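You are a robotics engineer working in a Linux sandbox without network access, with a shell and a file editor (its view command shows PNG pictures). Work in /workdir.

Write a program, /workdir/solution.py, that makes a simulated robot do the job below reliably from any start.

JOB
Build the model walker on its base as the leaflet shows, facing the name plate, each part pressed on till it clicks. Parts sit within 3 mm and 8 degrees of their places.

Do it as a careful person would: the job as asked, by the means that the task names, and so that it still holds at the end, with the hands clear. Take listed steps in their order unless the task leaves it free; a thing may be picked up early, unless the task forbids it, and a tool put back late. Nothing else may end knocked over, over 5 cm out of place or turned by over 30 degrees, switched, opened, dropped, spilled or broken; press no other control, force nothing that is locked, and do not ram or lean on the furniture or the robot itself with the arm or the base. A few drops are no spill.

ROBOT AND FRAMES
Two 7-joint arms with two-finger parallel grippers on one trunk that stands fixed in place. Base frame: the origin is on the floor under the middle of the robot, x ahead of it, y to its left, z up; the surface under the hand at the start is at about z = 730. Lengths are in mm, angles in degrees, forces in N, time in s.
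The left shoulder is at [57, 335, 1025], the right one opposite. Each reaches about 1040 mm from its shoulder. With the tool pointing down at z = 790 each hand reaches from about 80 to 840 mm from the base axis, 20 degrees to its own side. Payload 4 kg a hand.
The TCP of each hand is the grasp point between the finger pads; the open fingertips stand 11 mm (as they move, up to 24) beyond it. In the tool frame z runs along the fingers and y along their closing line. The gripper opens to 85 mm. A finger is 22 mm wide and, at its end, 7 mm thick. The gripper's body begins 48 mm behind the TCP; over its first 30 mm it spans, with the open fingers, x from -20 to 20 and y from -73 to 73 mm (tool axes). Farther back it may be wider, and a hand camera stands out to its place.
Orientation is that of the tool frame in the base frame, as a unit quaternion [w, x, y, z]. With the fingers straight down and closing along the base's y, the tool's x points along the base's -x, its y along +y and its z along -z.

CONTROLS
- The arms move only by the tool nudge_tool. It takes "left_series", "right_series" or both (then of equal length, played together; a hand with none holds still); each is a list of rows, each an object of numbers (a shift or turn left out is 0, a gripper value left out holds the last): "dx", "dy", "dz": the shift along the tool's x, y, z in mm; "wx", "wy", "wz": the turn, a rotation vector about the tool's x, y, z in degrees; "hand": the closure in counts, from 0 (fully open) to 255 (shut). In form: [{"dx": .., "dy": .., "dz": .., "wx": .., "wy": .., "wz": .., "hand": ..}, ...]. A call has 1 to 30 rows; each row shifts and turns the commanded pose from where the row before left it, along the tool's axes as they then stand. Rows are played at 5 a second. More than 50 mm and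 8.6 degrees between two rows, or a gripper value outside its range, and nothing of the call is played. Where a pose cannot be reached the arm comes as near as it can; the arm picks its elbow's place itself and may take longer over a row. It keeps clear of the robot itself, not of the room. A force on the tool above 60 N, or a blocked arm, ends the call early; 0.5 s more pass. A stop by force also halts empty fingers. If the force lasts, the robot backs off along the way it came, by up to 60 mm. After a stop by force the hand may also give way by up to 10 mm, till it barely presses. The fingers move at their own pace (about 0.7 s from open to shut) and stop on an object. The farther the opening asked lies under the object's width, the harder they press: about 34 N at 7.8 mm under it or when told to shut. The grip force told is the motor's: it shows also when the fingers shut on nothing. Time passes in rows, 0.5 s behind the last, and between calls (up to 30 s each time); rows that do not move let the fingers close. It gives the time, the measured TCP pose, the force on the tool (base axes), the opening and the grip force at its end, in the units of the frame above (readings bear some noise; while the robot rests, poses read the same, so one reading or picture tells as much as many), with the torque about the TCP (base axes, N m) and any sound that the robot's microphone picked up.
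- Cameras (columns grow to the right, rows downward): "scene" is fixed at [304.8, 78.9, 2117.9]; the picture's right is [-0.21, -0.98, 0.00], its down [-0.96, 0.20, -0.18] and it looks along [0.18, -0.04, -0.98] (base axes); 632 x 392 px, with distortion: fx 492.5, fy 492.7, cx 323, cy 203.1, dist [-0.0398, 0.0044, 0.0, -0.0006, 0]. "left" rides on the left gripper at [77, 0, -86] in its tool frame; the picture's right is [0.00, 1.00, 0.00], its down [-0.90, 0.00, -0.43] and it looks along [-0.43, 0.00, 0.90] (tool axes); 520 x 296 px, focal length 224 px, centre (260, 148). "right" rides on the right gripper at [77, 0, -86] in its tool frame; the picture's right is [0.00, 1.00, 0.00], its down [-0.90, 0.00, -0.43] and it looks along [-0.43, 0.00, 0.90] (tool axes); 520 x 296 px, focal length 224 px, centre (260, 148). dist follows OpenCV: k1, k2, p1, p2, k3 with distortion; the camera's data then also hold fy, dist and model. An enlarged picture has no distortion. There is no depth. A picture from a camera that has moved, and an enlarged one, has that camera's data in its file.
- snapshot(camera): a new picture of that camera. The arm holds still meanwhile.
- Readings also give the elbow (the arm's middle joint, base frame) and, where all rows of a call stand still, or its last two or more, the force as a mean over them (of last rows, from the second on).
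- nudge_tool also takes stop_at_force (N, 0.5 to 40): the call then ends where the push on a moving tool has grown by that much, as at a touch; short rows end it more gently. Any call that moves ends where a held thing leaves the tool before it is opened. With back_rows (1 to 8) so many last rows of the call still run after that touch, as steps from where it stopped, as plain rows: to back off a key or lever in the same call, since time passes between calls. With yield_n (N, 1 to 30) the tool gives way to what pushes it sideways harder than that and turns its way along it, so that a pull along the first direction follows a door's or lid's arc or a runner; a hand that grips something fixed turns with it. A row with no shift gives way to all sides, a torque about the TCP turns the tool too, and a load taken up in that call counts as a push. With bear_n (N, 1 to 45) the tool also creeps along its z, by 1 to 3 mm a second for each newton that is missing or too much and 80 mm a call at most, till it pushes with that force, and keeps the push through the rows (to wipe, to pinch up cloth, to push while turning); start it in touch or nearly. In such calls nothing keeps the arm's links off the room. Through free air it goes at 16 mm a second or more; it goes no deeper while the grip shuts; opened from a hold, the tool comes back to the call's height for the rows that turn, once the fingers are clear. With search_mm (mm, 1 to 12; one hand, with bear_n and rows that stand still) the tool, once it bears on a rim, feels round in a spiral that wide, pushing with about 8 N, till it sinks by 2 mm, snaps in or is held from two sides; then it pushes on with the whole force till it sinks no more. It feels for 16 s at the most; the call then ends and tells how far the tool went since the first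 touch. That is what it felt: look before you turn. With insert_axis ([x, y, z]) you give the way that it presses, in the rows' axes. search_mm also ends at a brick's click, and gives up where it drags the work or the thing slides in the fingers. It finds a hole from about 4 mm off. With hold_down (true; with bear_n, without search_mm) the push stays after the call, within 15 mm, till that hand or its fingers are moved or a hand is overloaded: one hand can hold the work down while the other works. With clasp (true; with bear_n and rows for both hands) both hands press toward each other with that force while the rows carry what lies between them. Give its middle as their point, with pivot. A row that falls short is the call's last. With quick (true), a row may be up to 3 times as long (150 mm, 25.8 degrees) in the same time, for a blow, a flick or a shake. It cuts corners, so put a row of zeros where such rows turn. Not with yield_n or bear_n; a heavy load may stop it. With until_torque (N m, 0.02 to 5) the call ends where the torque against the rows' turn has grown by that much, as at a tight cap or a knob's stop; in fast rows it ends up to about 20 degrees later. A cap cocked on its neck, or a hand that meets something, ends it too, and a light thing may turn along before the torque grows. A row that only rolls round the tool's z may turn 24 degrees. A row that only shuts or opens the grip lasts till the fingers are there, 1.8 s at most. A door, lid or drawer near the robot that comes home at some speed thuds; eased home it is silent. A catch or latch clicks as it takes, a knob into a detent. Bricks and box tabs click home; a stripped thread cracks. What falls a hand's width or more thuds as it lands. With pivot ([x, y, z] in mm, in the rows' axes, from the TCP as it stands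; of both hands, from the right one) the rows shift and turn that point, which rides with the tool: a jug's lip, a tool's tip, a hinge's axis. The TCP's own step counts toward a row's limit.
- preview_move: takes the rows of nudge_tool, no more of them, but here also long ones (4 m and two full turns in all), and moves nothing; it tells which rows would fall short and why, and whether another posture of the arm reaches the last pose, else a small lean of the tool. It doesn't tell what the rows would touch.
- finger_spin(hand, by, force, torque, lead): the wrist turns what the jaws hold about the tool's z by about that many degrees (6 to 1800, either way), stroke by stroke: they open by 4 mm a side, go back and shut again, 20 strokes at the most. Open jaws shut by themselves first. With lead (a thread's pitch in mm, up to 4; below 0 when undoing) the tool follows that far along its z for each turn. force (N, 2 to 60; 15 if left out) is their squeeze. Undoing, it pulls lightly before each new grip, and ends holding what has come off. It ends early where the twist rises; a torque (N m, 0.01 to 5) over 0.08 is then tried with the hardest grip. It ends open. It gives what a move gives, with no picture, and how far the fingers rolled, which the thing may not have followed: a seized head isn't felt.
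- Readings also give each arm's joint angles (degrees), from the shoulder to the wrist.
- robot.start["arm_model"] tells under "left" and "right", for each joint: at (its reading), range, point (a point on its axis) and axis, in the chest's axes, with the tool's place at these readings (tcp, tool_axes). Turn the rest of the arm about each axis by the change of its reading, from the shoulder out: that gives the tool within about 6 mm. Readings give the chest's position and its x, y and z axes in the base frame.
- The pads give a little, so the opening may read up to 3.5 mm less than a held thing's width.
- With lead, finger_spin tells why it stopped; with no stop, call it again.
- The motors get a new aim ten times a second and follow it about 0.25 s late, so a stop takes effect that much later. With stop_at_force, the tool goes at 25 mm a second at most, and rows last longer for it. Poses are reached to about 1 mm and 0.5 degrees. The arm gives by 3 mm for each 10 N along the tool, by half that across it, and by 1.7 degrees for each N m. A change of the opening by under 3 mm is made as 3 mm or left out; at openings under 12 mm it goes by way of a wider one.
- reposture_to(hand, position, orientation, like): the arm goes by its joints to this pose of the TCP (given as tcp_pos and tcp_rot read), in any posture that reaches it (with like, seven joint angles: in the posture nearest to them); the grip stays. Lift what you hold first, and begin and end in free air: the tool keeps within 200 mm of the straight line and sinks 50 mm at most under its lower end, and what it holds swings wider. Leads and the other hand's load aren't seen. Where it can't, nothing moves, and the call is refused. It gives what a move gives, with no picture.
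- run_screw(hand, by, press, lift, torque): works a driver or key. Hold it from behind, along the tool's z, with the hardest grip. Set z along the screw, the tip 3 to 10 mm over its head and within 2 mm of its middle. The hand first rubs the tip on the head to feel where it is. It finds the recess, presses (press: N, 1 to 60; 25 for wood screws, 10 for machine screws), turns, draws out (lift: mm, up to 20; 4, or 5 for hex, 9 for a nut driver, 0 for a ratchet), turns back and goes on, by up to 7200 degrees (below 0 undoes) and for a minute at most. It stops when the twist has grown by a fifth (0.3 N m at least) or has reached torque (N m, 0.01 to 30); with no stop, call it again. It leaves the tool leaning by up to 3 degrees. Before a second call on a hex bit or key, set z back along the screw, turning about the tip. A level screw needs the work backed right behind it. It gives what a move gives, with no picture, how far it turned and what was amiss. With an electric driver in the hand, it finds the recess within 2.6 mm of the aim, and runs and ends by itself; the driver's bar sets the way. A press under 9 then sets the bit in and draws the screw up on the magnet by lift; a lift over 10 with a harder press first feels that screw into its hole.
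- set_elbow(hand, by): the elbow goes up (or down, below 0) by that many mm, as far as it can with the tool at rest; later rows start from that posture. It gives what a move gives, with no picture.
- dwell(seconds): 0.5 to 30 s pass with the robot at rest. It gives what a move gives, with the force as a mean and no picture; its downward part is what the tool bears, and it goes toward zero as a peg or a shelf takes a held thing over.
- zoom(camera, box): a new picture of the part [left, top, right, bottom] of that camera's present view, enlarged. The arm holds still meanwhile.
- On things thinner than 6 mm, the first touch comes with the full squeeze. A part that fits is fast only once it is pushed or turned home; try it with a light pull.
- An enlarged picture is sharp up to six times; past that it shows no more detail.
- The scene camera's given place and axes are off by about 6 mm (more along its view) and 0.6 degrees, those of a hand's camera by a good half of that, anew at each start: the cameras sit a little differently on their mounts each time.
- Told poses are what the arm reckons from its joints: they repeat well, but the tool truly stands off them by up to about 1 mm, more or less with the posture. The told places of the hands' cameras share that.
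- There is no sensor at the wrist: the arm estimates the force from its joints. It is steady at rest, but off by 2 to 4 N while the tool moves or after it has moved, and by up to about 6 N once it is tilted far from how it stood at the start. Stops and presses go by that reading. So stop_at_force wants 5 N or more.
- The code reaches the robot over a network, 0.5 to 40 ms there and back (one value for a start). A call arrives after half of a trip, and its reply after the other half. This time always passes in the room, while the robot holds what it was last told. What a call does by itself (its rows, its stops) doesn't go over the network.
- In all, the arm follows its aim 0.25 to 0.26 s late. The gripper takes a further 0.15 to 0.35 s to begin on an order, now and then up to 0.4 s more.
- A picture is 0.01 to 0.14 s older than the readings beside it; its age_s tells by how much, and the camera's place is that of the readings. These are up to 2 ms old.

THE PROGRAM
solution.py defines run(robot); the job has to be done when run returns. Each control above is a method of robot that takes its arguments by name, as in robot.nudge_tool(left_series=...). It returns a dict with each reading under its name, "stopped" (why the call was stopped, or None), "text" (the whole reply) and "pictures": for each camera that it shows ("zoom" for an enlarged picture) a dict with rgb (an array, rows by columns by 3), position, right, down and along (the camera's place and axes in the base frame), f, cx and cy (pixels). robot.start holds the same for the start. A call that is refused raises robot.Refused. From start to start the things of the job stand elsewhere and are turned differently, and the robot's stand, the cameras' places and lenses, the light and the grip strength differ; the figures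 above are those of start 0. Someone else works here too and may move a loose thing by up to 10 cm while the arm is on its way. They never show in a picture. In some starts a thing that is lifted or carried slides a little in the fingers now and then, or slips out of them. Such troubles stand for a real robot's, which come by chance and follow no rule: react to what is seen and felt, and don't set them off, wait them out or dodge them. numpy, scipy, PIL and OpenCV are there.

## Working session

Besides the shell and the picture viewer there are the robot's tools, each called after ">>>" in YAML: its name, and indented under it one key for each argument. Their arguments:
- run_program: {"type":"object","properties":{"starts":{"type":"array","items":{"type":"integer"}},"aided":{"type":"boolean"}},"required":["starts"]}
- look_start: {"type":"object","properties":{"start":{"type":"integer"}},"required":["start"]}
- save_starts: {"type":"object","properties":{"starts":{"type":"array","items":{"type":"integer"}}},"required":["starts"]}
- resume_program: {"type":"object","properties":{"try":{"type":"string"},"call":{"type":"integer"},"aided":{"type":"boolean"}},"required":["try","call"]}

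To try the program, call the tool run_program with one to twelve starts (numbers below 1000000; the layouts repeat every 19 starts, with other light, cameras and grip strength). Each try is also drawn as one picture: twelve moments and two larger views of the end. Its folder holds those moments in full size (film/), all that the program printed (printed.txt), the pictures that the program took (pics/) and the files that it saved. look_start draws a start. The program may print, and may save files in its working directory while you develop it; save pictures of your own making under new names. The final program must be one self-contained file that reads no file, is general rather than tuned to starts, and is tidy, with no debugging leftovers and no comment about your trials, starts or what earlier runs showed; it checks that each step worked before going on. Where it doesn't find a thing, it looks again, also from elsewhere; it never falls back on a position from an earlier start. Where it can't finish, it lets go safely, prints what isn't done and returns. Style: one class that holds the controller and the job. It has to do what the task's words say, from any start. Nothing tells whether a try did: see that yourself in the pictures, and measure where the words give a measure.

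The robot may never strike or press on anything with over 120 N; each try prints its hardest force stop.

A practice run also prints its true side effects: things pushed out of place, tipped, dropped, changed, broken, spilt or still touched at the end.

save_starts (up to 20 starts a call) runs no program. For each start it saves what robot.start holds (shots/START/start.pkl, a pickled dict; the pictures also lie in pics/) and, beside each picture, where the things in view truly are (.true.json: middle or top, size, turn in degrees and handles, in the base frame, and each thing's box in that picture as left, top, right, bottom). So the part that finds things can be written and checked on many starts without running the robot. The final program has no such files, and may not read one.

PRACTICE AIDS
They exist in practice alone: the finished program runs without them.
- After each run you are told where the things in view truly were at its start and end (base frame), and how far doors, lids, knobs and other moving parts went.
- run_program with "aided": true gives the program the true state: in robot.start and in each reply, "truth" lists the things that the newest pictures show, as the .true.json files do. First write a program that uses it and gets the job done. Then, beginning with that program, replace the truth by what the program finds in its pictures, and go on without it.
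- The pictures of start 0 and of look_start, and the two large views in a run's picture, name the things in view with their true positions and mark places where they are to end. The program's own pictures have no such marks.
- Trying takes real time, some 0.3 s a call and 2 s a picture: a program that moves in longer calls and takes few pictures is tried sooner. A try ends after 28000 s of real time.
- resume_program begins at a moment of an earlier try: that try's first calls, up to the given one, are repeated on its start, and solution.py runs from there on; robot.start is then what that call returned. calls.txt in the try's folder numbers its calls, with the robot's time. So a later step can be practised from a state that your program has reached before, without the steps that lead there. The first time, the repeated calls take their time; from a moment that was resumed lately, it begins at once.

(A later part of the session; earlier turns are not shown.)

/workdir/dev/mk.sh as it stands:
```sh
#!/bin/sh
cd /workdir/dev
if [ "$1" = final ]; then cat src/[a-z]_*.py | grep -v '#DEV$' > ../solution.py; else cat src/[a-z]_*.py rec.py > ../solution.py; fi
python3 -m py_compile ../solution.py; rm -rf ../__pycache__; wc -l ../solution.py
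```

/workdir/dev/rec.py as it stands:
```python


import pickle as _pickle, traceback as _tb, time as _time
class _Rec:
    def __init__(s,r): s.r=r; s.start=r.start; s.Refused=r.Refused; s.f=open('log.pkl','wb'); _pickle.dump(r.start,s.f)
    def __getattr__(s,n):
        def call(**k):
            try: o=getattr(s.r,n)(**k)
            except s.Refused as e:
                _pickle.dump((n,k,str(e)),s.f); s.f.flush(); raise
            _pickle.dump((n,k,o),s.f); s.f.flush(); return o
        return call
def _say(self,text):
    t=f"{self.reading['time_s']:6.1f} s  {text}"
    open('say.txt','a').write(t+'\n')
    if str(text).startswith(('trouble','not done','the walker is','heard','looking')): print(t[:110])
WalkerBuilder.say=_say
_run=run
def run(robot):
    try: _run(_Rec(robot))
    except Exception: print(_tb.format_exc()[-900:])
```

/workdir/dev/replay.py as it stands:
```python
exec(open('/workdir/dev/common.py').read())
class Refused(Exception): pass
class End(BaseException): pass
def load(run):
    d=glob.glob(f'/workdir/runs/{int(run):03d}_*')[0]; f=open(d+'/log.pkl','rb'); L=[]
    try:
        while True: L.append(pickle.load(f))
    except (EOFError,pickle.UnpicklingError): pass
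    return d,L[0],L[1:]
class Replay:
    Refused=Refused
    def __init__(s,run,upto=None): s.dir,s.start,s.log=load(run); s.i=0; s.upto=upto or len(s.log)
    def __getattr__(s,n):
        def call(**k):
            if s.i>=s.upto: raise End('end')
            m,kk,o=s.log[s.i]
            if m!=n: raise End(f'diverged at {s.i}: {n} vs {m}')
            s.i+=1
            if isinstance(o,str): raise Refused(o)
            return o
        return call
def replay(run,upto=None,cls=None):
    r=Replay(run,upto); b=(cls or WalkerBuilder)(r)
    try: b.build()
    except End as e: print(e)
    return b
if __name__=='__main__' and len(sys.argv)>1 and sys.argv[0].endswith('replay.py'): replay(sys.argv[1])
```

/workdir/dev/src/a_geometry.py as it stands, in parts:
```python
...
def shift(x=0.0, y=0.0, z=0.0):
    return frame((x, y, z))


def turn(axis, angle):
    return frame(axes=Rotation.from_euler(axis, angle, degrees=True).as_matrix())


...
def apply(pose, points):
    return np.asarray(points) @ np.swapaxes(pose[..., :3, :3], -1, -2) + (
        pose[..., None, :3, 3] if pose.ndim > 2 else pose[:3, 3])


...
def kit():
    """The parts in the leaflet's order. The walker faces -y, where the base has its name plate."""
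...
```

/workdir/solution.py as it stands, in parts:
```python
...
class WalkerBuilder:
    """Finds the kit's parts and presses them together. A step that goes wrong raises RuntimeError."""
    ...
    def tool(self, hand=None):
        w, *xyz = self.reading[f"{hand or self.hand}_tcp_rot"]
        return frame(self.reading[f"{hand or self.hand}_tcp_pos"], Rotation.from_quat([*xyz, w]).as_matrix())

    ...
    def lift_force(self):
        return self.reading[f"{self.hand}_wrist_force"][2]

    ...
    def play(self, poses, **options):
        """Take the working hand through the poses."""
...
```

```bash
cd /workdir/runs; cut -c1-190 015_start3/say.txt; grep -h push 015_start{1,2,4}/say.txt | cut -c1-190
```

```text
   6.1 s  leaflet namespace(span=array([-277.7684721,   90.2315279]), x=np.float64(799.2868315639704), slope=np.float64(1.6653345369377348e-16))
  55.1 s  left camera is off by [-1.7  0.8  0.7  0.1  0.1  0.1], edges agree 0.74
  91.4 s  right camera is off by [ 0.5 -3.9 -2.1 -0.3 -0.1  0.3], edges agree 0.66
  91.4 s  scene error [1.4 5.6] found ['claw arm', 'torso', 'hip', 'straight leg', 'bent leg', 'lamp arm', 'head', 'walker']
  91.4 s  leaflet namespace(span=array([-272.14495185,   95.85504815]), x=np.float64(800.7341905708345), slope=np.float64(1.6653345369377348e-16))
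  91.4 s  bent leg: right 3>3 w18, left 48>45 w18
 102.6 s    sight 1.43 moved [1.9 5. ]
 103.7 s    sight 1.43 moved [0.3 0.4]
 107.8 s    gap 18.0 of 18, force 35.2 off [-0.2  0.1 -0.7  0.1  0.1 -0.1]
 112.0 s    held 1.44 changed [-0.4 -0.8 -0.3  0.1 -0.2  0.1]
 116.6 s  bent leg: left 48>45 w18
 134.1 s    sight 1.37 moved [0.5 0.6]
 135.3 s    sight 1.39 moved [0.5 0.5]
 139.7 s    gap 18.0 of 18, force 34.6 off [ 0.3  0.3  0.1  0.2 -0.1  0.2]
 143.5 s    held 1.32 changed [-0.4  0.3  0.5  0.4  0.4  0.1]
 143.5 s    walker 1.38 changed [-0.4 -0.1 -0.2 -0.   1.1 -0. ]
 145.4 s    held 1.31 changed [ 0.5  0.1 -0.8  0.1  0.   0.1]
 145.4 s    walker 1.37 changed [ 0.3  0.2 -0.   0.3 -1.2  0.1]
 153.7 s    push 8.8/-0 7.7/2 6.5/5 6.1/7 4.9/8 4.3/10 3.8/13 -0.4/10 CLICK
 156.6 s  the bent leg has clicked home
 156.6 s  straight leg: left 33>60 w18, left 15>15 w17
 168.9 s    sight 1.47 moved [1.1 5.3]
 170.1 s    sight 1.48 moved [0.8 0.3]
 174.5 s    gap 18.0 of 18, force 35.1 off [-1.  -0.  -0.4  0.1 -0.1 -0.1]
 178.2 s    held 1.40 changed [ 0.9  0.2  0.8  0.3  0.4 -0.3]
 182.6 s  straight leg: left 15>15 w17
 189.5 s    sight 1.36 moved [0.3 0.7]
 190.6 s    sight 1.18 moved [0.6 0.3]
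 194.0 s    gap 17.2 of 17, force 34.7 off [-0.6 -0.1 -0.4  0.1  0.   0.1]
 196.4 s    held 1.29 changed [ 1.9 -0.1 -1.7 -0.3 -0.7  0. ]
 196.4 s    walker 1.37 changed [-0.5  0.1 -0.  -0.5  0.2  0.4]
 200.4 s    held 1.27 changed [ 0.6 -0.  -0.7 -0.1 -0.1 -0.1]
 200.4 s    walker 1.38 changed [ 0.  -0.5  0.4  0.  -0.  -0.2]
 212.4 s    push 8.2/1 7.1/1 5.3/2 4.3/4 3.3/6 3.0/9 1.8/10 1.3/12 0.7/14 0.2/15 -2.9/14 CLICK
 215.6 s  the straight leg has clicked home
 215.6 s  hip: left 15>15 w27.6
 220.9 s    sight 1.52 moved [3.6 1.7]
 222.0 s    sight 1.50 moved [0.7 0.1]
 227.2 s    gap 27.6 of 27.6, force 35.2 off [ 0.  -0.1  0.5 -0.  -0.  -0.2]
 230.1 s    held 1.45 changed [ 0.   0.1 -0.3 -0.5 -1.  -0.1]
 230.1 s    walker 1.35 changed [-0.2  0.6 -0.5  0.  -0.4  0. ]
 231.9 s    held 1.43 changed [ 0.  -0.1 -0.1 -0.3  0.2 -0. ]
 231.9 s    walker 1.32 changed [ 0.1 -0.3  0.1  0.   0.   0.1]
 252.1 s    push 9.5/0 8.8/4 8.7/6 8.6/9~~~~~~~~~~~~~~ 8.4/9 8.4/12 5.2/8 4.7/11 4.1/14 0.1/10 CLICK
 255.3 s  the hip has clicked home
 255.3 s  torso: left 15>15 w43.1
 261.8 s    sight 1.46 moved [2.3 4.6]
 263.1 s    sight 1.47 moved [0.1 0.2]
 269.0 s    gap 43.2 of 43.1, force 34.7 off [ 0.9 -0.2  0.1  0.   0.1  0.2]
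 272.2 s    held 1.48 changed [-0.2 -0.1 -0.3 -0.1 -0.4 -0.3]
 272.2 s    walker 1.37 changed [-0.6  0.9  0.5  0.3  0.6 -1.1]
 274.1 s    held 1.48 changed [-0.   0.  -0.1  0.  -0.   0. ]
 274.1 s    walker 1.37 changed [ 0.2  0.1 -0.   0.1  0.3  0.1]
 283.1 s    push 10.1/0 8.5/2 7.4/4 6.7/6 6.4/8 4.9/9 4.6/11 4.3/13 1.0/10 CLICK
 286.8 s  the torso has clicked home
 286.8 s  claw arm: left 38>60 w22, left 15>16 w22
 299.3 s    sight 1.51 moved [0.8 2. ]
 300.6 s    sight 1.49 moved [0.6 0.2]
 304.8 s    gap 22.0 of 22, force 34.7 off [-0.1  0.4 -0.5 -0.1  0.  -0.2]
 309.7 s    held 1.49 changed [ 1.  -0.3 -0.2 -0.7 -0.9  0.1]
 309.7 s  trouble: the claw arm has shifted too far in the fingers
 319.0 s  claw arm: left 53>45 w22, left 15>16 w22
 327.9 s    sight 1.53 moved [0.6 0.5]
 329.2 s    sight 1.52 moved [0.1 0.1]
 333.1 s    gap 22.0 of 22, force 34.8 off [ 0.2  0.4 -0.4 -0.1  0.1  0. ]
 336.7 s    held 1.46 changed [ 0.1 -0.1 -0.3 -0.6 -0.1  0.5]
 342.1 s  claw arm: left 15>16 w22
 351.5 s    sight 1.40 moved [0.4 0.4]
 352.6 s    sight 1.43 moved [0.3 0.5]
 356.8 s    gap 22.0 of 22, force 34.9 off [-0.4  0.5 -0.   0.3 -0.  -0.2]
 359.4 s    held 1.40 changed [ 1.8  0.1 -1.3 -0.1 -1.2  0.3]
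 359.4 s    walker 1.42 changed [-0.2  1.4 -0.3  0.   0.2  0.2]
 361.7 s    held 1.41 changed [-0.2  0.1  0.4  0.2 -0.1  0.3]
 361.7 s    walker 1.41 changed [ 0.2 -0.2  0.2 -0.1 -0.1 -0.8]
 370.0 s    push 7.3/1 5.8/3 4.8/5 4.3/8 3.7/10 2.2/11 1.7/12 -2.4/11 CLICK
 373.3 s  the claw arm has clicked home
 373.3 s  lamp arm: right 18>18 w22, left 27>46 w22
 388.4 s    sight 1.50 moved [2.6 5.3]
 389.6 s    sight 1.50 moved [0.7 0.5]
 393.8 s    gap 22.0 of 22, force 34.8 off [ 0.   0.1 -0.4 -0.1  0.   0.4]
 398.1 s    held 1.39 changed [ 0.6 -0.7 -0.2 -0.4  0.6  0.4]
 404.2 s  lamp arm: left 27>46 w22
 418.3 s    sight 1.49 moved [0.3 0.7]
 419.5 s    sight 1.45 moved [0.4 0.6]
 422.9 s    gap 22.0 of 22, force 35.3 off [-0.1  0.2  0.3  0.2  0.1  0.1]
 429.2 s    held 1.44 changed [-2.4  0.3  3.2 -0.4  0.1 -0.7]
 429.2 s    walker 1.37 changed [-0.3  0.3  0.  -0.2 -1.3  0.5]
 429.2 s  trouble: the lamp arm has shifted too far in the fingers
 436.8 s  lamp arm: left 15>16 w22
 446.4 s    sight 1.37 moved [2.4 0.8]
 447.5 s    sight 1.35 moved [0.4 0.4]
 451.7 s    gap 22.0 of 22, force 34.4 off [ 0.3  0.2  0.1 -0.3  0.   0.2]
 454.8 s    held 1.33 changed [ 0.5  0.2 -0.3 -0.3 -1.2 -0. ]
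 454.8 s    walker 1.46 changed [ 0.  -0.7  0.   0.  -0.1  0.2]
 457.2 s    held 1.32 changed [-0.1  0.2 -0.   0.3  0.1 -0.6]
 457.2 s    walker 1.38 changed [-0.1 -0.1 -0.1 -0.1 -0.2 -1.3]
 477.3 s    push 7.1/1 7.0/4 6.8/5~~~~~~~~~~~~~~ 7.2/5 7.0/8 6.9/10 6.4/13 6.3/14 6.1/17 5.7/18 
 478.4 s    held 1.32 changed [-0.3 -0.4  0.3 -0.5  0.1  0. ]
 478.4 s    walker 1.42 changed [-0.6  0.2 -0.6  0.6  1.2 -1. ]
 478.4 s    no click, off [ 0.7 -0.8  8.3 -0.7 -1.3  1.3]
 481.9 s    held 1.36 changed [ 0.  -0.1 -0.1 -0.   0.2  0.7]
 481.9 s    walker 1.42 changed [ 0.  -0.   0.3 -0.2  0.1  0.6]
 484.3 s    held 1.33 changed [ 0.3  0.4 -0.2  0.5 -0.3 -0.7]
 484.3 s    walker 1.39 changed [-0.  -0.   0.4 -0.  -0.1 -0.1]
 493.3 s    push 7.4/1 6.4/3 5.5/6 4.8/7 4.3/10 2.8/10 2.3/11 1.6/13 -2.4/11 CLICK
 496.5 s  the lamp arm has clicked home
 496.5 s  head: left 15>15 w26
 503.5 s    sight 1.49 moved [4.2 4.7]
 504.7 s    sight 1.50 moved [0.4 0.5]
 508.2 s    gap 26.0 of 26, force 34.3 off [ 0.6  0.2  0.4  0.2 -0.1  0.3]
 511.9 s    held 1.33 changed [-1.7  0.  -0.1 -0.   3.8  0.1]
 511.9 s    walker 1.22 changed [ 0.3  0.4  0.2 -0.   0.3 -0.9]
 513.9 s    held 1.34 changed [-0.4 -0.1  0.4 -0.   0.5  0.1]
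 513.9 s    walker 1.24 changed [ 0.  -0.   0.2  0.  -0.1  0. ]
 538.5 s    push 11.3/3 11.2/5 10.9/7~~~~~~~~~~~~~~ 10.2/7 10.2/8 10.2/11 10.3/13 10.3/16 10.1/18 10.0/20 10.0/23 10.0/26 9.9/27 9.7/27 9.1/27 8.6/29 
 540.0 s    held 1.35 changed [-1.8 -0.5  1.9 -0.7  3.5  0.4]
 540.0 s    walker 1.18 changed [ 1.6 -1.1  0.4  0.2 -1.2 -1.3]
 540.0 s    no click, off [-1.6 -3.5 12.6  1.5  0.4  1.9]
 542.6 s    held 1.36 changed [ 0.3 -0.  -0.3 -0.3 -0.2  0.2]
 542.6 s    walker 1.22 changed [-1.5  1.2  0.3  0.3  0.5 -0.6]
 544.7 s    held 1.38 changed [ 0.3 -0.  -0.2 -0.1 -0.5 -0. ]
 544.7 s    walker 1.22 changed [ 0.2 -0.3  0.2  0.1  0.  -0. ]
 555.4 s    push 10.6/0 8.7/1 7.6/4 7.1/5 6.8/8 5.8/8 5.1/11 4.6/13 4.4/16 4.1/17 1.0/16 CLICK
 558.8 s  the head has clicked home
 564.1 s  the walker is built
 139.4 s    push 8.8/1 7.5/4 7.0/4 6.7/6 5.6/8 4.8/10 4.4/11 3.8/14 0.2/12 CLICK
 173.7 s    push 9.2/2 7.7/5 7.4/7 7.3/8~~~~~~ 6.3/6 5.7/9 5.2/11 4.5/13 0.6/11 CLICK
 208.2 s    push 9.0/2 8.3/5 7.6/6 7.4/8 6.4/9 5.5/11 5.0/13 1.5/11 CLICK
 252.7 s    push 8.8/2 8.7/6 8.7/9~~~~~~~~~~~~ 6.4/7 6.0/9 5.7/11 4.7/13 4.4/14 3.5/16 3.1/18 -0.5/15 CLICK
 340.7 s    push 6.5/1 5.4/3 4.5/4 4.0/6 3.0/7 2.1/9 1.6/11 -1.8/8 CLICK
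 376.2 s    push 7.4/1 6.5/2 5.3/3 4.4/4 3.6/6 2.4/7 1.7/8 1.2/10 -2.2/7 CLICK
 408.8 s    push 8.7/2 7.7/5 7.2/7 6.9/9 5.8/11 5.3/13 4.7/14 1.4/12 CLICK
 142.3 s    push 9.2/2 8.2/3 7.2/5 6.8/7 5.7/8 5.2/10 4.8/12 4.4/13 0.5/11 CLICK
 175.6 s    push 9.0/0 8.0/2 6.7/4 6.2/6 6.1/8 4.5/9 4.0/10 3.7/12 -0.2/10 CLICK
 207.9 s    push 9.7/0 8.8/1 8.2/3 7.2/5 6.8/6 5.8/7 5.3/8 4.9/10 4.4/12 1.4/10 CLICK
 238.7 s    push 10.2/1 9.0/2 8.0/4 7.3/6 6.9/7 5.8/9 5.5/10 4.9/12 4.4/14 0.3/13 CLICK
 316.4 s    push 8.4/0 7.0/2 5.6/4 5.5/5 4.9/7 4.5/8 3.1/10 2.5/12 1.7/13 -2.7/9 CLICK
 367.8 s    push 8.2/1 7.8/2 7.6/5 7.3/7 6.6/9 6.4/11 3.4/7 -0.8/6 CLICK
 432.1 s    push 9.2/2 8.3/4 7.4/5 6.8/6 6.0/8 4.7/9 4.4/10 4.1/13 3.6/14 -0.1/13 CLICK
 133.6 s    push 8.8/2 7.6/3 6.5/5 6.1/8 4.9/10 4.1/12 3.8/14 0.2/12 CLICK
 183.8 s    push 8.9/1 7.3/1 6.2/3 5.1/5 4.6/8 3.7/9 2.8/11 2.3/13 -1.6/8 CLICK
 211.1 s    push 9.7/1 8.3/4 7.3/5 6.7/7 5.4/8 4.5/11 4.3/13 0.8/11 CLICK
 240.1 s    push 9.6/1 8.7/4 7.9/5 7.4/8 6.7/10 5.4/10 4.6/13 4.2/15 0.1/13 CLICK
 291.6 s    push 6.6/2 5.9/3 5.1/4 4.4/7 3.5/8 2.6/9 1.5/11 1.0/12 -2.1/11 CLICK
 345.9 s    push 7.3/2 6.7/4 5.9/6 5.0/9 3.8/12 3.3/14 3.0/16 -0.4/14 CLICK
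 385.1 s    push 8.6/0 7.4/2 6.0/4 5.2/5 4.9/7 3.8/8 3.1/10 2.7/12 -1.0/10 CLICK
```

```bash
cd /workdir/dev; cat >> rec.py <<'E'
_TN=dict(zip(['model base','bent model leg','straight model leg','model hip block','model torso','claw arm','lamp arm','model head'],['base','bent leg','straight leg','hip','torso','claw arm','lamp arm','head']))
def _errors(things):
    K=kit(); T={_TN[t['name']]:t for t in things if t['name'] in _TN}; o=''
    if 'base' not in T: return 'no base'
    B=shift(*T['base']['centre'][:2],730)@turn('z',T['base']['yaw'])
    for n in list(K)[1:]:
        if n in T:
            V=np.vstack([b.corners for b in K[n].bodies]); e=apply(inv(B),T[n]['centre'])-apply(K[n].seat,(V.min(0)+V.max(0))/2)
            o+=f" {n[:4]} {e[0]:.1f},{e[1]:.1f},{e[2]:.1f}/{(T[n]['yaw']-T['base']['yaw']+180)%360-180:.0f}/{T[n]['tilt']:.0f}"
    return o
_run2=run
def run(robot):
    _run2(robot)
    if 'truth' in robot.start:
        t=robot.snapshot(camera='scene')['truth']; e=_errors(t if isinstance(t,list) else t['things']); print(e); open('say.txt','a').write('ERR'+e+'\n')
E
./mk.sh
```

```text
1509 ../solution.py
```

>>> run_program:
  starts: [3,5,6,7]
  aided: true

```text
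start 3: the program ran to its end; ended at 519 s after 384 calls; force stops 0; side effects: none; picture: runs/016_start3/film.png
truly, at the start (base frame, mm): model base middle [606.0, 84.0, 741.0], turned 73.0 degrees; bent model leg middle [653.0, -193.0, 740.0], turned 75.0 degrees; straight model leg middle [749.0, 110.0, 740.0], turned -125.0 degrees; model hip block middle [406.0, -38.0, 742.0], turned 148.0 degrees; model torso middle [518.0, -72.0, 755.0], turned -15.0 degrees; claw arm middle [623.0, -82.0, 745.0], turned 168.0 degrees; lamp arm middle [727.0, -25.0, 742.0], turned -95.0 degrees; model head middle [433.0, -191.0, 740.0], turned 35.0 degrees; black piano key middle [478.0, -346.0, 744.0], turned -93.0 degrees; blue patch lead middle [454.0, 286.0, 733.0]; blue plug middle [546.0, 265.0, 736.0], turned -90.0 degrees; blue plug middle [546.0, 307.0, 736.0], turned -90.0 degrees; black piano key middle [638.0, -331.0, 744.0], turned -93.0 degrees; yellow plug middle [546.0, 357.0, 736.0], turned -90.0 degrees; a piano key middle [459.0, -398.0, 738.0], turned -92.0 degrees; black piano key middle [628.0, -373.0, 744.0], turned -86.0 degrees
truly, at the end (base frame, mm): model base middle [605.0, 84.0, 741.0], turned 71.0 degrees; bent model leg middle [610.0, 60.0, 783.0], turned 72.0 degrees; straight model leg middle [603.0, 107.0, 784.0], turned 70.0 degrees; model hip block middle [607.0, 83.0, 827.0], turned 70.0 degrees; model torso middle [603.0, 84.0, 856.0], turned 69.0 degrees; claw arm middle [603.0, 39.0, 843.0], turned 67.0 degrees; lamp arm middle [631.0, 119.0, 843.0], turned 72.0 degrees; model head middle [606.0, 83.0, 883.0], turned 70.0 degrees; d piano key middle [459.0, -450.0, 738.0], turned -89.0 degrees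; high c piano key middle [459.0, -502.0, 738.0], turned -87.0 degrees; white patch lead middle [454.0, 471.0, 733.0]; a piano key middle [459.0, -398.0, 738.0], turned -92.0 degrees; f piano key middle [459.0, -554.0, 738.0], turned -92.0 degrees; yellow patch lead middle [454.0, 378.0, 733.0]; black piano key middle [478.0, -346.0, 744.0], turned -93.0 degrees; white plug middle [546.0, 491.0, 736.0], turned -90.0 degrees
 388.1 s  trouble: the lamp arm has shifted too far in the fingers
 412.6 s  trouble: the lamp arm has shifted too far in the fingers
 438.0 s  trouble: the lamp arm has shifted too far in the fingers
 519.0 s  the walker is built
 bent -0.1,0.4,-0.6/1/0 stra 0.1,-0.8,0.4/-1/1 hip -0.3,-0.4,0.5/-1/0 tors -0.7,-0.4,0.5/-2/0 claw -1.2,1.9,0.2/-4/2 lamp -0.5,-1.1,0.2/1/1 head -0.6,-0.3,0.5/-1/3

start 5: the program ran to its end; ended at 484 s after 411 calls; force stops 0; side effects: none; picture: runs/016_start5/film.png
truly, at the start (base frame, mm): model base middle [674.0, -19.0, 741.0], turned -175.0 degrees; bent model leg middle [640.0, -158.0, 740.0], turned -15.0 degrees; straight model leg middle [618.0, 145.0, 740.0], turned 99.0 degrees; model hip block middle [530.0, -46.0, 742.0], turned -132.0 degrees; model torso middle [500.0, -138.0, 755.0], turned 36.0 degrees; claw arm middle [529.0, 69.0, 745.0], turned -121.0 degrees; lamp arm middle [432.0, 36.0, 742.0], turned 149.0 degrees; model head middle [509.0, 178.0, 740.0], turned -21.0 degrees; blue plug middle [546.0, 265.0, 736.0], turned -90.0 degrees; blue patch lead middle [454.0, 286.0, 733.0]; blue plug middle [546.0, 307.0, 736.0], turned -90.0 degrees; yellow plug middle [546.0, 357.0, 736.0], turned -90.0 degrees; yellow patch lead middle [454.0, 378.0, 733.0];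 black piano key middle [478.0, -346.0, 744.0], turned -93.0 degrees; yellow plug middle [546.0, 399.0, 736.0], turned -90.0 degrees; black piano key middle [638.0, -331.0, 744.0], turned -93.0 degrees
truly, at the end (base frame, mm): model base middle [675.0, -20.0, 741.0], turned -176.0 degrees; bent model leg middle [695.0, -5.0, 784.0], turned -173.0 degrees; straight model leg middle [655.0, -31.0, 784.0], turned -177.0 degrees; model hip block middle [676.0, -18.0, 827.0], turned -176.0 degrees; model torso middle [677.0, -22.0, 856.0], turned -174.0 degrees; claw arm middle [716.0, -2.0, 843.0], turned -174.0 degrees; lamp arm middle [634.0, -12.0, 844.0], turned -176.0 degrees; model head middle [676.0, -19.0, 883.0], turned -175.0 degrees; d piano key middle [459.0, -450.0, 738.0], turned -89.0 degrees; high c piano key middle [459.0, -502.0, 738.0], turned -87.0 degrees; white patch lead middle [454.0, 471.0, 733.0]; a piano key middle [459.0, -398.0, 738.0], turned -92.0 degrees; f piano key middle [459.0, -554.0, 738.0], turned -92.0 degrees; yellow patch lead middle [454.0, 378.0, 733.0]; black piano key middle [478.0, -346.0, 744.0], turned -93.0 degrees; white plug middle [546.0, 491.0, 736.0], turned -90.0 degrees
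 354.4 s  trouble: the claw arm has shifted too far in the fingers
 374.9 s  trouble: the claw arm has shifted too far in the fingers
 483.8 s  the walker is built
 bent 0.0,-0.6,0.4/3/1 stra -0.3,-0.6,0.4/-1/1 hip -1.1,-0.1,0.5/0/0 tors -1.9,-0.1,0.5/2/0 claw -0.1,-0.4,0.2/2/1 lamp -1.7,1.3,1.2/0/1 head -1.1,0.1,0.5/1/2

start 6: the program ran to its end; ended at 404 s after 335 calls; force stops 0; side effects: none; picture: runs/016_start6/film.png
truly, at the start (base frame, mm): model base middle [610.0, 111.0, 741.0], turned -99.0 degrees; bent model leg middle [457.0, 46.0, 740.0], turned -28.0 degrees; straight model leg middle [728.0, 117.0, 740.0], turned -103.0 degrees; model hip block middle [487.0, 159.0, 742.0], turned 124.0 degrees; model torso middle [640.0, -111.0, 755.0], turned -179.0 degrees; claw arm middle [487.0, 249.0, 745.0], turned -109.0 degrees; lamp arm middle [615.0, 280.0, 742.0], turned -130.0 degrees; model head middle [739.0, 296.0, 740.0], turned -67.0 degrees; blue plug middle [546.0, 365.0, 736.0], turned -90.0 degrees; blue plug middle [546.0, 407.0, 736.0], turned -90.0 degrees; blue patch lead middle [454.0, 386.0, 733.0]; yellow plug middle [546.0, 457.0, 736.0], turned -90.0 degrees; yellow patch lead middle [454.0, 478.0, 733.0]; yellow plug middle [546.0, 499.0, 736.0], turned -90.0 degrees; white plug middle [546.0, 549.0, 736.0], turned -90.0 degrees; black piano key middle [478.0, -246.0, 744.0], turned -93.0 degrees
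truly, at the end (base frame, mm): model base middle [610.0, 111.0, 741.0], turned -98.0 degrees; bent model leg middle [600.0, 134.0, 784.0], turned -99.0 degrees; straight model leg middle [617.0, 89.0, 784.0], turned -98.0 degrees; model hip block middle [608.0, 111.0, 827.0], turned -99.0 degrees; model torso middle [612.0, 110.0, 856.0], turned -99.0 degrees; claw arm middle [601.0, 154.0, 843.0], turned -98.0 degrees; lamp arm middle [591.0, 71.0, 843.0], turned -98.0 degrees; model head middle [608.0, 111.0, 883.0], turned -99.0 degrees; f piano key middle [459.0, -454.0, 738.0], turned -92.0 degrees; low c piano key middle [459.0, -506.0, 738.0], turned -87.0 degrees; yellow patch lead middle [454.0, 478.0, 733.0]; high c piano key middle [459.0, -402.0, 738.0], turned -87.0 degrees; blue patch lead middle [454.0, 386.0, 733.0]; white patch lead middle [454.0, 571.0, 733.0]; yellow plug middle [546.0, 457.0, 736.0], turned -90.0 degrees; d piano key middle [459.0, -350.0, 738.0], turned -89.0 degrees
 404.1 s  the walker is built
 bent -0.4,-0.2,0.4/-1/0 stra -0.2,-0.2,0.4/0/0 hip 0.3,-0.2,0.5/-1/0 tors 0.7,-0.1,0.5/-1/0 claw 0.7,-0.2,0.2/0/1 lamp 0.2,-1.1,0.2/0/2 head 0.3,-1.0,0.5/-1/1

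start 7: the program ran to its end; ended at 725 s after 569 calls; force stops 0; side effects: none; picture: runs/016_start7/film.png
truly, at the start (base frame, mm): model base middle [578.0, 2.0, 741.0], turned -77.0 degrees; bent model leg middle [567.0, -161.0, 740.0], turned 6.0 degrees; straight model leg middle [715.0, 136.0, 740.0], turned -65.0 degrees; model hip block middle [623.0, 221.0, 742.0], turned -156.0 degrees; model torso middle [702.0, -141.0, 755.0], turned -60.0 degrees; claw arm middle [432.0, -1.0, 745.0], turned 61.0 degrees; lamp arm middle [432.0, 153.0, 742.0], turned 63.0 degrees; model head middle [431.0, -84.0, 740.0], turned 75.0 degrees; blue patch lead middle [454.0, 286.0, 733.0]; blue plug middle [546.0, 265.0, 736.0], turned -90.0 degrees; blue plug middle [546.0, 307.0, 736.0], turned -90.0 degrees; yellow plug middle [546.0, 357.0, 736.0], turned -90.0 degrees; yellow patch lead middle [454.0, 378.0, 733.0]; yellow plug middle [546.0, 399.0, 736.0], turned -90.0 degrees; white plug middle [546.0, 449.0, 736.0], turned -90.0 degrees; white patch lead middle [454.0, 471.0, 733.0]
truly, at the end (base frame, mm): model base middle [579.0, 4.0, 741.0], turned -78.0 degrees; bent model leg middle [563.0, 22.0, 784.0], turned -77.0 degrees; straight model leg middle [594.0, -15.0, 783.0], turned -78.0 degrees; model hip block middle [578.0, 4.0, 827.0], turned -79.0 degrees; model torso middle [582.0, 5.0, 855.0], turned -77.0 degrees; claw arm middle [556.0, 41.0, 843.0], turned -75.0 degrees; lamp arm middle [577.0, -39.0, 843.0], turned -79.0 degrees; model head middle [579.0, 4.0, 883.0], turned -77.0 degrees; d piano key middle [459.0, -450.0, 738.0], turned -89.0 degrees; high c piano key middle [459.0, -502.0, 738.0],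 turned -87.0 degrees; white patch lead middle [454.0, 471.0, 733.0]; a piano key middle [459.0, -398.0, 738.0], turned -92.0 degrees; f piano key middle [459.0, -554.0, 738.0], turned -92.0 degrees; yellow patch lead middle [454.0, 378.0, 733.0]; white plug middle [546.0, 491.0, 736.0], turned -90.0 degrees; white plug middle [546.0, 449.0, 736.0], turned -90.0 degrees
 220.4 s  trouble: the straight leg slipped out of the fingers
 221.6 s  looking for the straight leg
 453.1 s  trouble: the claw arm has shifted too far in the fingers
 456.4 s  trouble: the claw arm slipped out of the fingers
 457.6 s  looking for the claw arm
 517.1 s  trouble: the claw arm has shifted too far in the fingers
 635.2 s  trouble: the head has shifted too far in the fingers
 724.5 s  the walker is built
 bent 0.1,1.0,0.4/1/0 stra 0.7,0.5,-0.6/0/0 hip -0.2,0.8,0.5/-1/0 tors -0.4,0.9,-0.5/1/0 claw 1.1,-0.2,0.2/3/1 lamp -0.4,1.2,0.2/-1/0 head -0.0,1.0,0.5/1/1
```

```bash
cd /workdir/runs; grep -h push 016_start*/say.txt | grep -e '~' -e '[0-9] $' | cut -c1-190; grep -h -B2 'shifted too' 016_start*/say.txt | grep -v gap | cut -c1-100; sed -n '/straight leg slipped/,+8p;/claw arm slipped/,+8p' 016_start7/say.txt | cut -c1-120
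cat > /workdir/dev/evol.py <<'E'
exec(open('/workdir/dev/replay.py').read())
exec('_TN='+open('/workdir/dev/rec.py').read().split('_TN=')[1].split('_run2')[0])
d,st,L=load(sys.argv[1]); t=0; last=''
for i,(n,k,o) in enumerate(L):
    if isinstance(o,str): continue
    t=o.get('time_s',t)
    if o.get('heard'): print(i+1,t,o['heard'])
    if 'truth' in o and n=='zoom':
        th=[x for x in o['truth'] if x['name']=='model base' or (x['centre'][2]>775)]
        e=_errors(th); b=[x for x in th if x['name']=='model base']
        if b and e and e!=last: print(i+1,t,b[0]['centre'][:2],b[0]['yaw'],e); last=e
E
sed -i "s|d=glob.glob(f'/workdir/runs/{int(run):03d}_\*')\[0\]|d='/workdir/runs/%03d_start%s'%(int(run.split(':')[0]),run.split(':')[1])|" /workdir/dev/replay.py; python3 /workdir/dev/evol.py 16:3 | tail -32
```

```text
 210.8 s    push 8.4/-0 8.5/3 8.4/6~~~~~~~~~~~ 6.0/3 5.5/5 5.5/7 4.2/9 3.8/10 3.0/13 -0.9/10 CLICK
 254.9 s    push 9.1/0 9.0/2 8.9/5 8.6/7~~~~~~~~~~~~~~ 8.7/6 8.7/8 8.7/11 8.6/13 8.6/15 8.7/18 8.7/20 8.7/22 8.3/24 6.6/24 6.5/26 6.5/28 5.9/29 
 272.8 s    push 9.0/1 8.5/2 8.2/4 8.1/7~~~ 6.6/5 6.5/6 6.4/9 4.8/10 4.4/11 3.7/13 0.4/12 CLICK
 311.6 s    push 9.5/-0 9.2/3 9.2/5 9.0/7~~~~~~~~~~ 6.9/4 6.3/6 6.1/7 4.9/8 4.5/10 4.1/11 3.6/13 -0.1/11 CLICK
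 229.1 s    push 10.1/2 10.0/3 10.2/6~~~~~~~~~~~ 8.2/5 7.8/6 6.5/7 6.0/8 5.4/11 4.9/12 0.9/10 CLICK
 631.2 s    push 12.0/3 11.9/4 11.6/8~~~~~~~~~~~~~~ 11.8/6 11.8/8 11.4/11 11.4/13 11.3/16 11.2/19 11.4/22 11.3/24 11.2/27 11.0/28 10.8/28 
 689.9 s    push 7.7/0 7.6/3 7.6/5 7.8/8~~~~~~~~~~~~~~ 8.0/6 7.9/9 7.9/11 7.8/15 7.8/18 7.4/20 7.4/23 7.3/26 7.3/27 7.2/29 
 716.2 s    push 8.1/0 7.9/4 7.9/5~~~~~~~~~~~~~~ 5.9/4 5.3/5 5.0/7 3.8/8 3.3/9 2.8/12 2.4/13 -1.2/12 CLICK
 388.1 s    held 1.45 changed [-1.7  0.3  3.2  0.   0.1 -0.7]
 388.1 s    walker 1.34 changed [-0.1  0.4  0.2 -0.3 -1.2  1.2]
 388.1 s  trouble: the lamp arm has shifted too far in the fingers
--
 412.6 s    held 1.32 changed [-0.5  0.2 -0.6 -0.  -0.9 -0.1]
 412.6 s    walker 1.43 changed [ 0.1  0.2 -0.   0.1 -0.  -1.2]
 412.6 s  trouble: the lamp arm has shifted too far in the fingers
--
 438.0 s    held 1.40 changed [-0.2  0.5  1.8  0.6 -0.5 -0.6]
 438.0 s    walker 1.30 changed [-0.2  0.2 -0.3 -0.2  0.2  1.1]
 438.0 s  trouble: the lamp arm has shifted too far in the fingers
--
 354.4 s    held 1.38 changed [ 0.9  0.3  0.1 -0.  -0.7  0.6]
 354.4 s    walker 1.37 changed [-0.  -0.1 -0.3  0.3  0.4 -0. ]
 354.4 s  trouble: the claw arm has shifted too far in the fingers
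--
 374.9 s    held 1.41 changed [-1.1 -1.   2.2 -1.   0.1 -0.7]
 374.9 s    walker 1.31 changed [ 0.4 -0.1  0.3  0.  -0.1  0.1]
 374.9 s  trouble: the claw arm has shifted too far in the fingers
--
 453.1 s    held 1.35 changed [-0.1  0.3 -0.7 -0.2 -1.2  0.1]
 453.1 s    walker 1.36 changed [ 1.4 -1.1  0.3  0.1 -0.5 -2.3]
 453.1 s  trouble: the claw arm has shifted too far in the fingers
--
 517.1 s    held 1.41 changed [-1.7 -0.4  3.4 -0.2 -0.2 -0.3]
 517.1 s    walker 1.43 changed [-1.  -1.  -0.4 -0.7  0.4  3.4]
 517.1 s  trouble: the claw arm has shifted too far in the fingers
--
 635.2 s    held 1.32 changed [ 0.2  0.2  0.   0.1 -0.8  0.1]
 635.2 s    walker 1.33 changed [ 1.4 -0.9 -0.2 -0.3 -0.2  0.2]
 635.2 s  trouble: the head has shifted too far in the fingers
 220.4 s  trouble: the straight leg slipped out of the fingers
 221.6 s  looking for the straight leg
 225.5 s    from the hand: 1.27
 225.5 s    the straight leg is at [636.  88. 741.] up [ 1.   -0.01 -0.07]
 225.5 s  straight leg: left 4>3 w18, right 48>45 w18
 248.2 s    sight 1.45 moved [3.  2.4]
 249.5 s    sight 1.50 moved [1.1 0.5]
 253.6 s    gap 18.0 of 18, force 41.7 off [-0.5  0.3 -0.4 -0.1 -0.1  0.2]
 255.6 s    held 1.48 changed [-0.2  0.7 -0.   0.2  0.5 -0.2]
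 456.4 s  trouble: the claw arm slipped out of the fingers
 457.6 s  looking for the claw arm
 461.2 s    from the hand: 1.36
 461.2 s    the claw arm is at [ 518. -148.  743.] up [-0.95  0.    0.3 ]
 461.2 s  claw arm: right 12>12 w22, left 27>45 w22
 476.6 s    sight 1.45 moved [1.  0.5]
 477.8 s    sight 1.50 moved [0.5 0.2]
 481.4 s    gap 22.0 of 22, force 41.8 off [ 0.3  0.5 -0.3  0.2 -0.1 -0.2]
 485.2 s    held 1.46 changed [-1.1  0.3  0.3  0.2  0.  -0.2]
114 190.6 [606.0, 84.0] 73.0  bent -0.2,0.2,0.4/-1/0
122 198.2 [606.0, 84.0] 73.0  bent -0.2,0.2,0.4/-1/0 stra 0.4,-1.6,26.4/-1/1
125 200.2 [606.0, 84.0] 73.0  bent -0.2,0.2,0.4/-1/0 stra 0.1,-0.6,13.4/0/0
136 208.5 snap
143 218.8 [607.0, 84.0] 72.0  bent -0.3,0.8,0.4/0/0 stra -0.4,0.7,0.4/1/1
150 226.6 [607.0, 84.0] 72.0  bent -0.3,0.8,0.4/0/0 stra -0.4,0.7,0.4/1/1 hip -0.6,0.5,25.5/1/0
153 228.6 [607.0, 84.0] 72.0  bent -0.3,0.8,0.4/0/0 stra -0.4,0.7,0.4/1/0 hip 0.3,0.8,12.5/0/1
165 237.5 snap
172 248.2 [606.0, 84.0] 72.0  bent 0.0,-0.2,0.4/0/0 stra -0.1,-0.2,0.4/0/0 hip -0.3,-0.4,0.5/0/1
179 256.6 [606.0, 84.0] 72.0  bent 0.0,-0.2,0.4/0/0 stra -0.1,-0.2,0.4/0/0 hip -0.3,-0.4,0.5/0/1 tors 0.0,0.9,25.5/0/0
182 258.5 [606.0, 84.0] 72.0  bent 0.0,-0.2,0.4/0/0 stra -0.1,-0.2,0.4/0/0 hip -0.3,-0.4,0.5/0/1 tors 0.6,-1.0,14.5/0/1
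194 267.5 snap
202 285.3 [605.0, 84.0] 71.0  bent 0.3,-0.5,0.4/0/1 stra -0.2,0.1,0.4/0/0 hip -0.3,-0.4,0.5/0/1 tors 0.6,-1.0,0.5/1/1
211 296.0 [605.0, 84.0] 71.0  bent 0.3,-0.5,0.4/0/1 stra -0.2,0.1,0.4/0/0 hip -0.3,-0.4,0.5/0/1 tors 0.6,-1.0,0.5/1/1 claw -102.9,27.1,-64.8/49/0
221 308.9 [605.0, 84.0] 71.0  bent 0.3,-0.5,0.4/0/1 stra -0.2,0.1,0.4/0/0 hip -0.3,-0.4,0.5/0/1 tors 0.6,-1.0,0.5/1/1
230 317.8 [605.0, 84.0] 71.0  bent 0.3,-0.5,0.4/0/1 stra -0.2,0.1,0.4/0/0 hip -0.3,-0.4,0.5/0/1 tors 0.3,-0.0,0.5/1/1 claw -9.0,-2.9,25.2/1/1
233 320.1 [605.0, 84.0] 71.0  bent -0.1,0.4,0.4/0/1 stra -0.2,0.1,0.4/0/0 hip -0.3,-0.4,0.5/0/1 tors 0.3,-0.0,0.5/1/1 claw 0.7,-0.6,13.2/0/1
245 329.3 snap
255 347.2 [605.0, 84.0] 71.0  bent -0.1,0.4,0.4/0/0 stra -0.2,0.1,0.4/1/0 hip -0.6,0.5,0.5/0/0 tors -1.0,0.6,0.5/2/3 claw -1.1,-1.3,-0.8/0/1
282 388.1 [605.0, 84.0] 71.0  bent -0.1,0.4,0.4/0/0 stra -0.2,0.1,0.4/1/0 hip -0.6,0.5,0.5/0/0 tors -1.0,0.6,0.5/2/3 claw -1.1,-1.3,-0.8/0/1 lamp 13.1,-0.6,25.2/0/1
291 405.3 [605.0, 84.0] 71.0  bent -0.1,0.4,0.4/0/0 stra -0.2,0.1,0.4/1/0 hip -0.6,0.5,0.5/0/0 tors -1.0,0.6,0.5/2/3 claw -1.1,-1.3,-0.8/0/1
298 412.6 [605.0, 84.0] 71.0  bent -0.1,0.4,0.4/0/0 stra -0.2,0.1,0.4/1/0 hip -0.6,0.5,0.5/0/0 tors -1.0,0.6,0.5/2/3 claw -1.1,-1.3,-0.8/0/1 lamp 10.6,0.6,26.2/1/1
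307 429.4 [605.0, 84.0] 71.0  bent -0.1,0.4,0.4/0/0 stra -0.2,0.1,0.4/1/0 hip -0.6,0.5,0.5/0/0 tors -1.0,0.6,0.5/2/3 claw -1.1,-1.3,-0.8/0/1
316 438.0 [605.0, 84.0] 71.0  bent -0.1,0.4,0.4/0/0 stra -0.2,0.1,0.4/1/0 hip -0.6,0.5,0.5/0/0 tors -1.0,0.6,0.5/2/3 claw -1.1,-1.3,-0.8/0/1 lamp 11.5,0.9,28.2/0/1
325 455.6 [605.0, 84.0] 71.0  bent -0.1,0.4,-0.6/0/0 stra -0.2,0.1,0.4/1/0 hip -0.6,0.5,0.5/0/0 tors -1.0,0.6,0.5/2/3 claw -1.1,-1.3,-0.8/0/1
332 464.2 [605.0, 84.0] 71.0  bent -0.1,0.4,-0.6/0/0 stra -0.2,0.1,0.4/1/0 hip -0.6,0.5,0.5/0/0 tors -1.0,0.6,0.5/2/3 claw -1.1,-1.3,-0.8/0/1 lamp 10.3,1.5,26.2/2/1
335 467.2 [605.0, 84.0] 71.0  bent -0.1,0.4,-0.6/0/0 stra -0.2,0.1,0.4/1/0 hip -0.6,0.5,0.5/0/0 tors -1.0,0.6,0.5/2/3 claw -1.1,-1.3,-0.8/0/1 lamp -2.1,0.5,13.2/1/1
347 477.0 snap
354 487.5 [605.0, 84.0] 71.0  bent -0.1,0.4,0.4/1/1 stra -0.2,0.1,0.4/-1/1 hip -1.6,0.2,0.5/-1/0 tors -0.7,-0.4,0.5/-2/1 claw -1.2,1.9,1.2/-4/1 lamp -0.5,-1.1,0.2/1/0
362 497.7 [605.0, 84.0] 71.0  bent -0.1,0.4,0.4/1/1 stra -0.2,0.1,0.4/-1/1 hip -1.6,0.2,0.5/-1/0 tors -0.7,-0.4,0.5/-2/1 claw -1.2,1.9,1.2/-4/1 lamp -0.5,-1.1,0.2/1/0 head -2.8,0.0,27.5/0/2
365 499.8 [605.0, 84.0] 71.0  bent -0.1,0.4,0.4/1/1 stra -0.2,0.1,0.4/-1/1 hip -1.6,0.2,0.5/-1/0 tors -0.7,-0.4,0.5/-2/1 claw -1.2,1.9,1.2/-4/1 lamp -0.5,-1.1,0.2/1/0 head -0.9,0.7,12.5/-1/4
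377 509.6 snap
```

```bash
cat > /workdir/dev/probe_peck.py <<'E'
def run(robot):
    b=WalkerBuilder.__new__(WalkerBuilder); b.robot=robot; b.reading=robot.start; b.hand='left'; b.aims={'left':b.tool()}; b.held=None; b.clicks=0; b.pops=0
    mid=b.tool(); rng=np.random.default_rng(1); out=[]
    pts=[(0,0)]+[(r*np.cos(a),r*np.sin(a)) for r,n in ((1,6),(2,10),(3,12)) for a in np.arange(n)*2*np.pi/n]
    for x,y in pts:
        a=b.aims['left']; up=shift(z=mid[2,3]+2-a[2,3])@a; top=shift(x,y,2)@mid
        b.play([up,up,top,top,shift(z=-2)@top,shift(z=-4)@top]); air=(b.tool()-b.aims['left'])[:3,3]; f0=b.lift_force()
        b.play([shift(z=-7)@top,shift(z=-10)@top]); t=(b.tool()-mid)[:3,3]
        print(f'{x:.1f},{y:.1f} air {air[0]:.1f},{air[1]:.1f},{air[2]:.1f} end {t[0]:.1f},{t[1]:.1f},{t[2]:.1f} f {b.lift_force()-f0:.0f}')
E
cd /workdir/dev; cat src/[a-z]_*.py probe_peck.py > ../solution.py; grep -h ' held' ../runs/016_start7/say.txt | cut -c1-80
```

```text
 119.7 s    held 1.46 changed [-0.2  0.1 -0.3  0.  -0.   0.1]
 140.5 s    held 1.45 changed [-1.2  0.7  0.2  0.6  0.5 -0. ]
 157.5 s    held 1.33 changed [ 0.5  0.2 -1.3 -0.8 -0.4 -0.6]
 159.3 s    held 1.33 changed [-0.1  0.   0.2  0.1  0.1 -0.3]
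 194.2 s    held 1.40 changed [-0.6  0.4  0.6 -0.3  1.1  0.3]
 255.6 s    held 1.48 changed [-0.2  0.7 -0.   0.2  0.5 -0.2]
 292.0 s    held 1.28 changed [-0.7  0.3 -2.2 -0.4  0.8 -0.5]
 311.0 s    held 1.36 changed [-2.4  0.1  2.  -0.8  2.9 -0.6]
 313.0 s    held 1.39 changed [-0.2 -0.   0.2 -0.   0.   0.1]
 347.8 s    held 1.51 changed [0.2 0.7 0.2 0.3 0.5 0.1]
 349.8 s    held 1.48 changed [-0.2  0.   0.3 -0.1  0.2 -0. ]
 385.0 s    held 1.43 changed [-0.3  0.1  0.3 -0.6 -0.  -0.8]
 387.0 s    held 1.42 changed [-0.1  0.   0.1 -0.1 -0.  -0.1]
 413.0 s    held 1.51 changed [-1.1  0.5 -0.3 -0.1  0.5  0.3]
 432.9 s    held 1.45 changed [-1.8  0.4  2.6  1.1  0.1  0.3]
 453.1 s    held 1.35 changed [-0.1  0.3 -0.7 -0.2 -1.2  0.1]
 485.2 s    held 1.46 changed [-1.1  0.3  0.3  0.2  0.  -0.2]
 517.1 s    held 1.41 changed [-1.7 -0.4  3.4 -0.2 -0.2 -0.3]
 535.9 s    held 1.47 changed [-1.2  0.7  1.2  0.   0.5 -0.1]
 538.3 s    held 1.47 changed [ 0.3  0.1 -0.1  0.  -0.5 -0.3]
 576.3 s    held 1.45 changed [ 1.   0.2 -1.   0.2 -2.2 -0.1]
 578.5 s    held 1.42 changed [-0.4 -0.   0.6  0.  -0.1 -0.1]
 606.3 s    held 1.33 changed [-1.   0.3  0.2  0.4  1.2 -0.4]
 608.2 s    held 1.33 changed [-1.3 -0.   2.2  0.3 -2.  -0.1]
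 632.7 s    held 1.35 changed [-3.5  0.6  5.3  0.4 -8.6 -0.1]
 635.2 s    held 1.32 changed [ 0.2  0.2  0.   0.1 -0.8  0.1]
 664.8 s    held 1.34 changed [ 2.2  0.3 -1.9  0.1  4.3 -0.9]
 666.7 s    held 1.38 changed [ 0.7  0.1  0.3  0.1 -2.1 -0.5]
 691.2 s    held 1.38 changed [-0.2 -0.1  0.2 -0.4  0.3  0.2]
 693.6 s    held 1.39 changed [-0.1 -0.1  0.2 -0.  -0.1  0. ]
 695.5 s    held 1.39 changed [-0.1  0.1 -0.4  0.   0.8 -0.2]
```

>>> resume_program:
  try: "016_start3"
  call: 153

```text
start 3: the program ran to its end; ended at 307 s after 58 calls; force stops 0; side effects: walker hips is still touched; picture: runs/017_start3/film.png
truly, at the start (base frame, mm): model base middle [606.0, 84.0, 741.0], turned 73.0 degrees; bent model leg middle [653.0, -193.0, 740.0], turned 75.0 degrees; straight model leg middle [749.0, 110.0, 740.0], turned -125.0 degrees; model hip block middle [406.0, -38.0, 742.0], turned 148.0 degrees; model torso middle [518.0, -72.0, 755.0], turned -15.0 degrees; claw arm middle [623.0, -82.0, 745.0], turned 168.0 degrees; lamp arm middle [727.0, -25.0, 742.0], turned -95.0 degrees; model head middle [433.0, -191.0, 740.0], turned 35.0 degrees; black piano key middle [478.0, -346.0, 744.0], turned -93.0 degrees; blue patch lead middle [454.0, 286.0, 733.0]; blue plug middle [546.0, 265.0, 736.0], turned -90.0 degrees; blue plug middle [546.0, 307.0, 736.0], turned -90.0 degrees; black piano key middle [638.0, -331.0, 744.0], turned -93.0 degrees; yellow plug middle [546.0, 357.0, 736.0], turned -90.0 degrees; a piano key middle [459.0, -398.0, 738.0], turned -92.0 degrees; black piano key middle [628.0, -373.0, 744.0], turned -86.0 degrees
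truly, at the end (base frame, mm): model base middle [607.0, 84.0, 741.0], turned 72.0 degrees; bent model leg middle [612.0, 60.0, 783.0], turned 72.0 degrees; straight model leg middle [603.0, 107.0, 784.0], turned 73.0 degrees; model hip block middle [608.0, 81.0, 836.0], turned 73.0 degrees; model torso middle [518.0, -72.0, 755.0], turned -15.0 degrees; claw arm middle [623.0, -82.0, 745.0], turned 168.0 degrees; lamp arm middle [727.0, -25.0, 742.0], turned -95.0 degrees; model head middle [433.0, -191.0, 740.0], turned 35.0 degrees; blue plug middle [546.0, 265.0, 736.0], turned -90.0 degrees; d piano key middle [459.0, -450.0, 738.0], turned -89.0 degrees; high c piano key middle [459.0, -502.0, 738.0], turned -87.0 degrees; blue plug middle [546.0, 307.0, 736.0], turned -90.0 degrees; a piano key middle [459.0, -398.0, 738.0], turned -92.0 degrees; f piano key middle [459.0, -554.0, 738.0], turned -92.0 degrees; blue patch lead middle [454.0, 286.0, 733.0]; black piano key middle [478.0, -346.0, 744.0], turned -93.0 degrees
0.0,0.0 air 0.1,-0.2,0.5 end 0.3,-0.6,-5.0 f 3
1.0,0.0 air 0.2,0.1,0.0 end 0.8,-0.4,-5.2 f 5
0.5,0.9 air 0.3,0.2,0.7 end 0.3,0.2,-4.7 f 4
-0.5,0.9 air -0.1,0.0,0.7 end 0.0,0.4,-4.6 f 3
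-1.0,0.0 air 0.2,-0.3,0.8 end -0.8,-0.3,-5.1 f 3
-0.5,-0.9 air -0.2,-0.4,0.4 end -0.9,-1.6,-4.8 f 4
0.5,-0.9 air -0.3,-0.6,0.9 end 0.2,-1.7,-4.7 f 3
2.0,0.0 air -0.2,-0.5,1.2 end 1.9,-0.9,-3.6 f 6
1.6,1.2 air -0.1,-0.5,1.3 end 0.9,0.6,-3.6 f 5
0.6,1.9 air -0.5,-0.4,1.6 end 0.5,1.5,-3.5 f 4
-0.6,1.9 air -0.5,-0.2,1.5 end -0.9,1.5,-3.5 f 5
-1.6,1.2 air -0.6,-0.6,2.1 end -2.1,0.5,-3.5 f 5
-2.0,0.0 air -0.7,-0.7,2.1 end -3.1,-1.2,-3.6 f 2
-1.6,-1.2 air -0.6,-0.5,2.0 end -2.8,-2.0,-3.6 f 3
-0.6,-1.9 air -1.3,-0.3,2.1 end -1.6,-2.4,-3.8 f 4
0.6,-1.9 air -1.3,-0.8,2.3 end -0.9,-2.5,-3.6 f 3
1.6,-1.2 air -1.9,-0.7,2.5 end -0.3,-1.8,-4.1 f 2
3.0,0.0 air -1.4,-0.8,2.7 end 0.9,-0.9,-4.8 f 2
2.6,1.5 air -1.5,-0.7,2.8 end 0.7,0.5,-4.3 f 2
1.5,2.6 air -1.9,-0.9,2.6 end 0.0,1.3,-3.7 f 3
0.0,3.0 air -1.4,-0.9,3.2 end -2.4,2.5,-3.6 f 3
-1.5,2.6 air -2.2,-1.0,3.4 end -3.7,1.7,-3.7 f 3
-2.6,1.5 air -2.3,-0.7,3.1 end -4.6,0.5,-3.9 f 2
-3.0,0.0 air -1.9,-0.9,3.3 end -4.9,-0.9,-3.6 f 2
-2.6,-1.5 air -1.9,-0.7,3.5 end -4.3,-2.3,-3.8 f 2
-1.5,-2.6 air -2.7,-0.9,3.2 end -4.2,-3.6,-3.7 f 2
-0.0,-3.0 air -2.4,-1.0,3.6 end -2.3,-4.2,-3.8 f 0
1.5,-2.6 air -2.6,-1.0,3.5 end -1.2,-3.6,-3.6 f -0
2.6,-1.5 air -2.6,-1.5,4.0 end 0.1,-3.0,-3.7 f 1
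```

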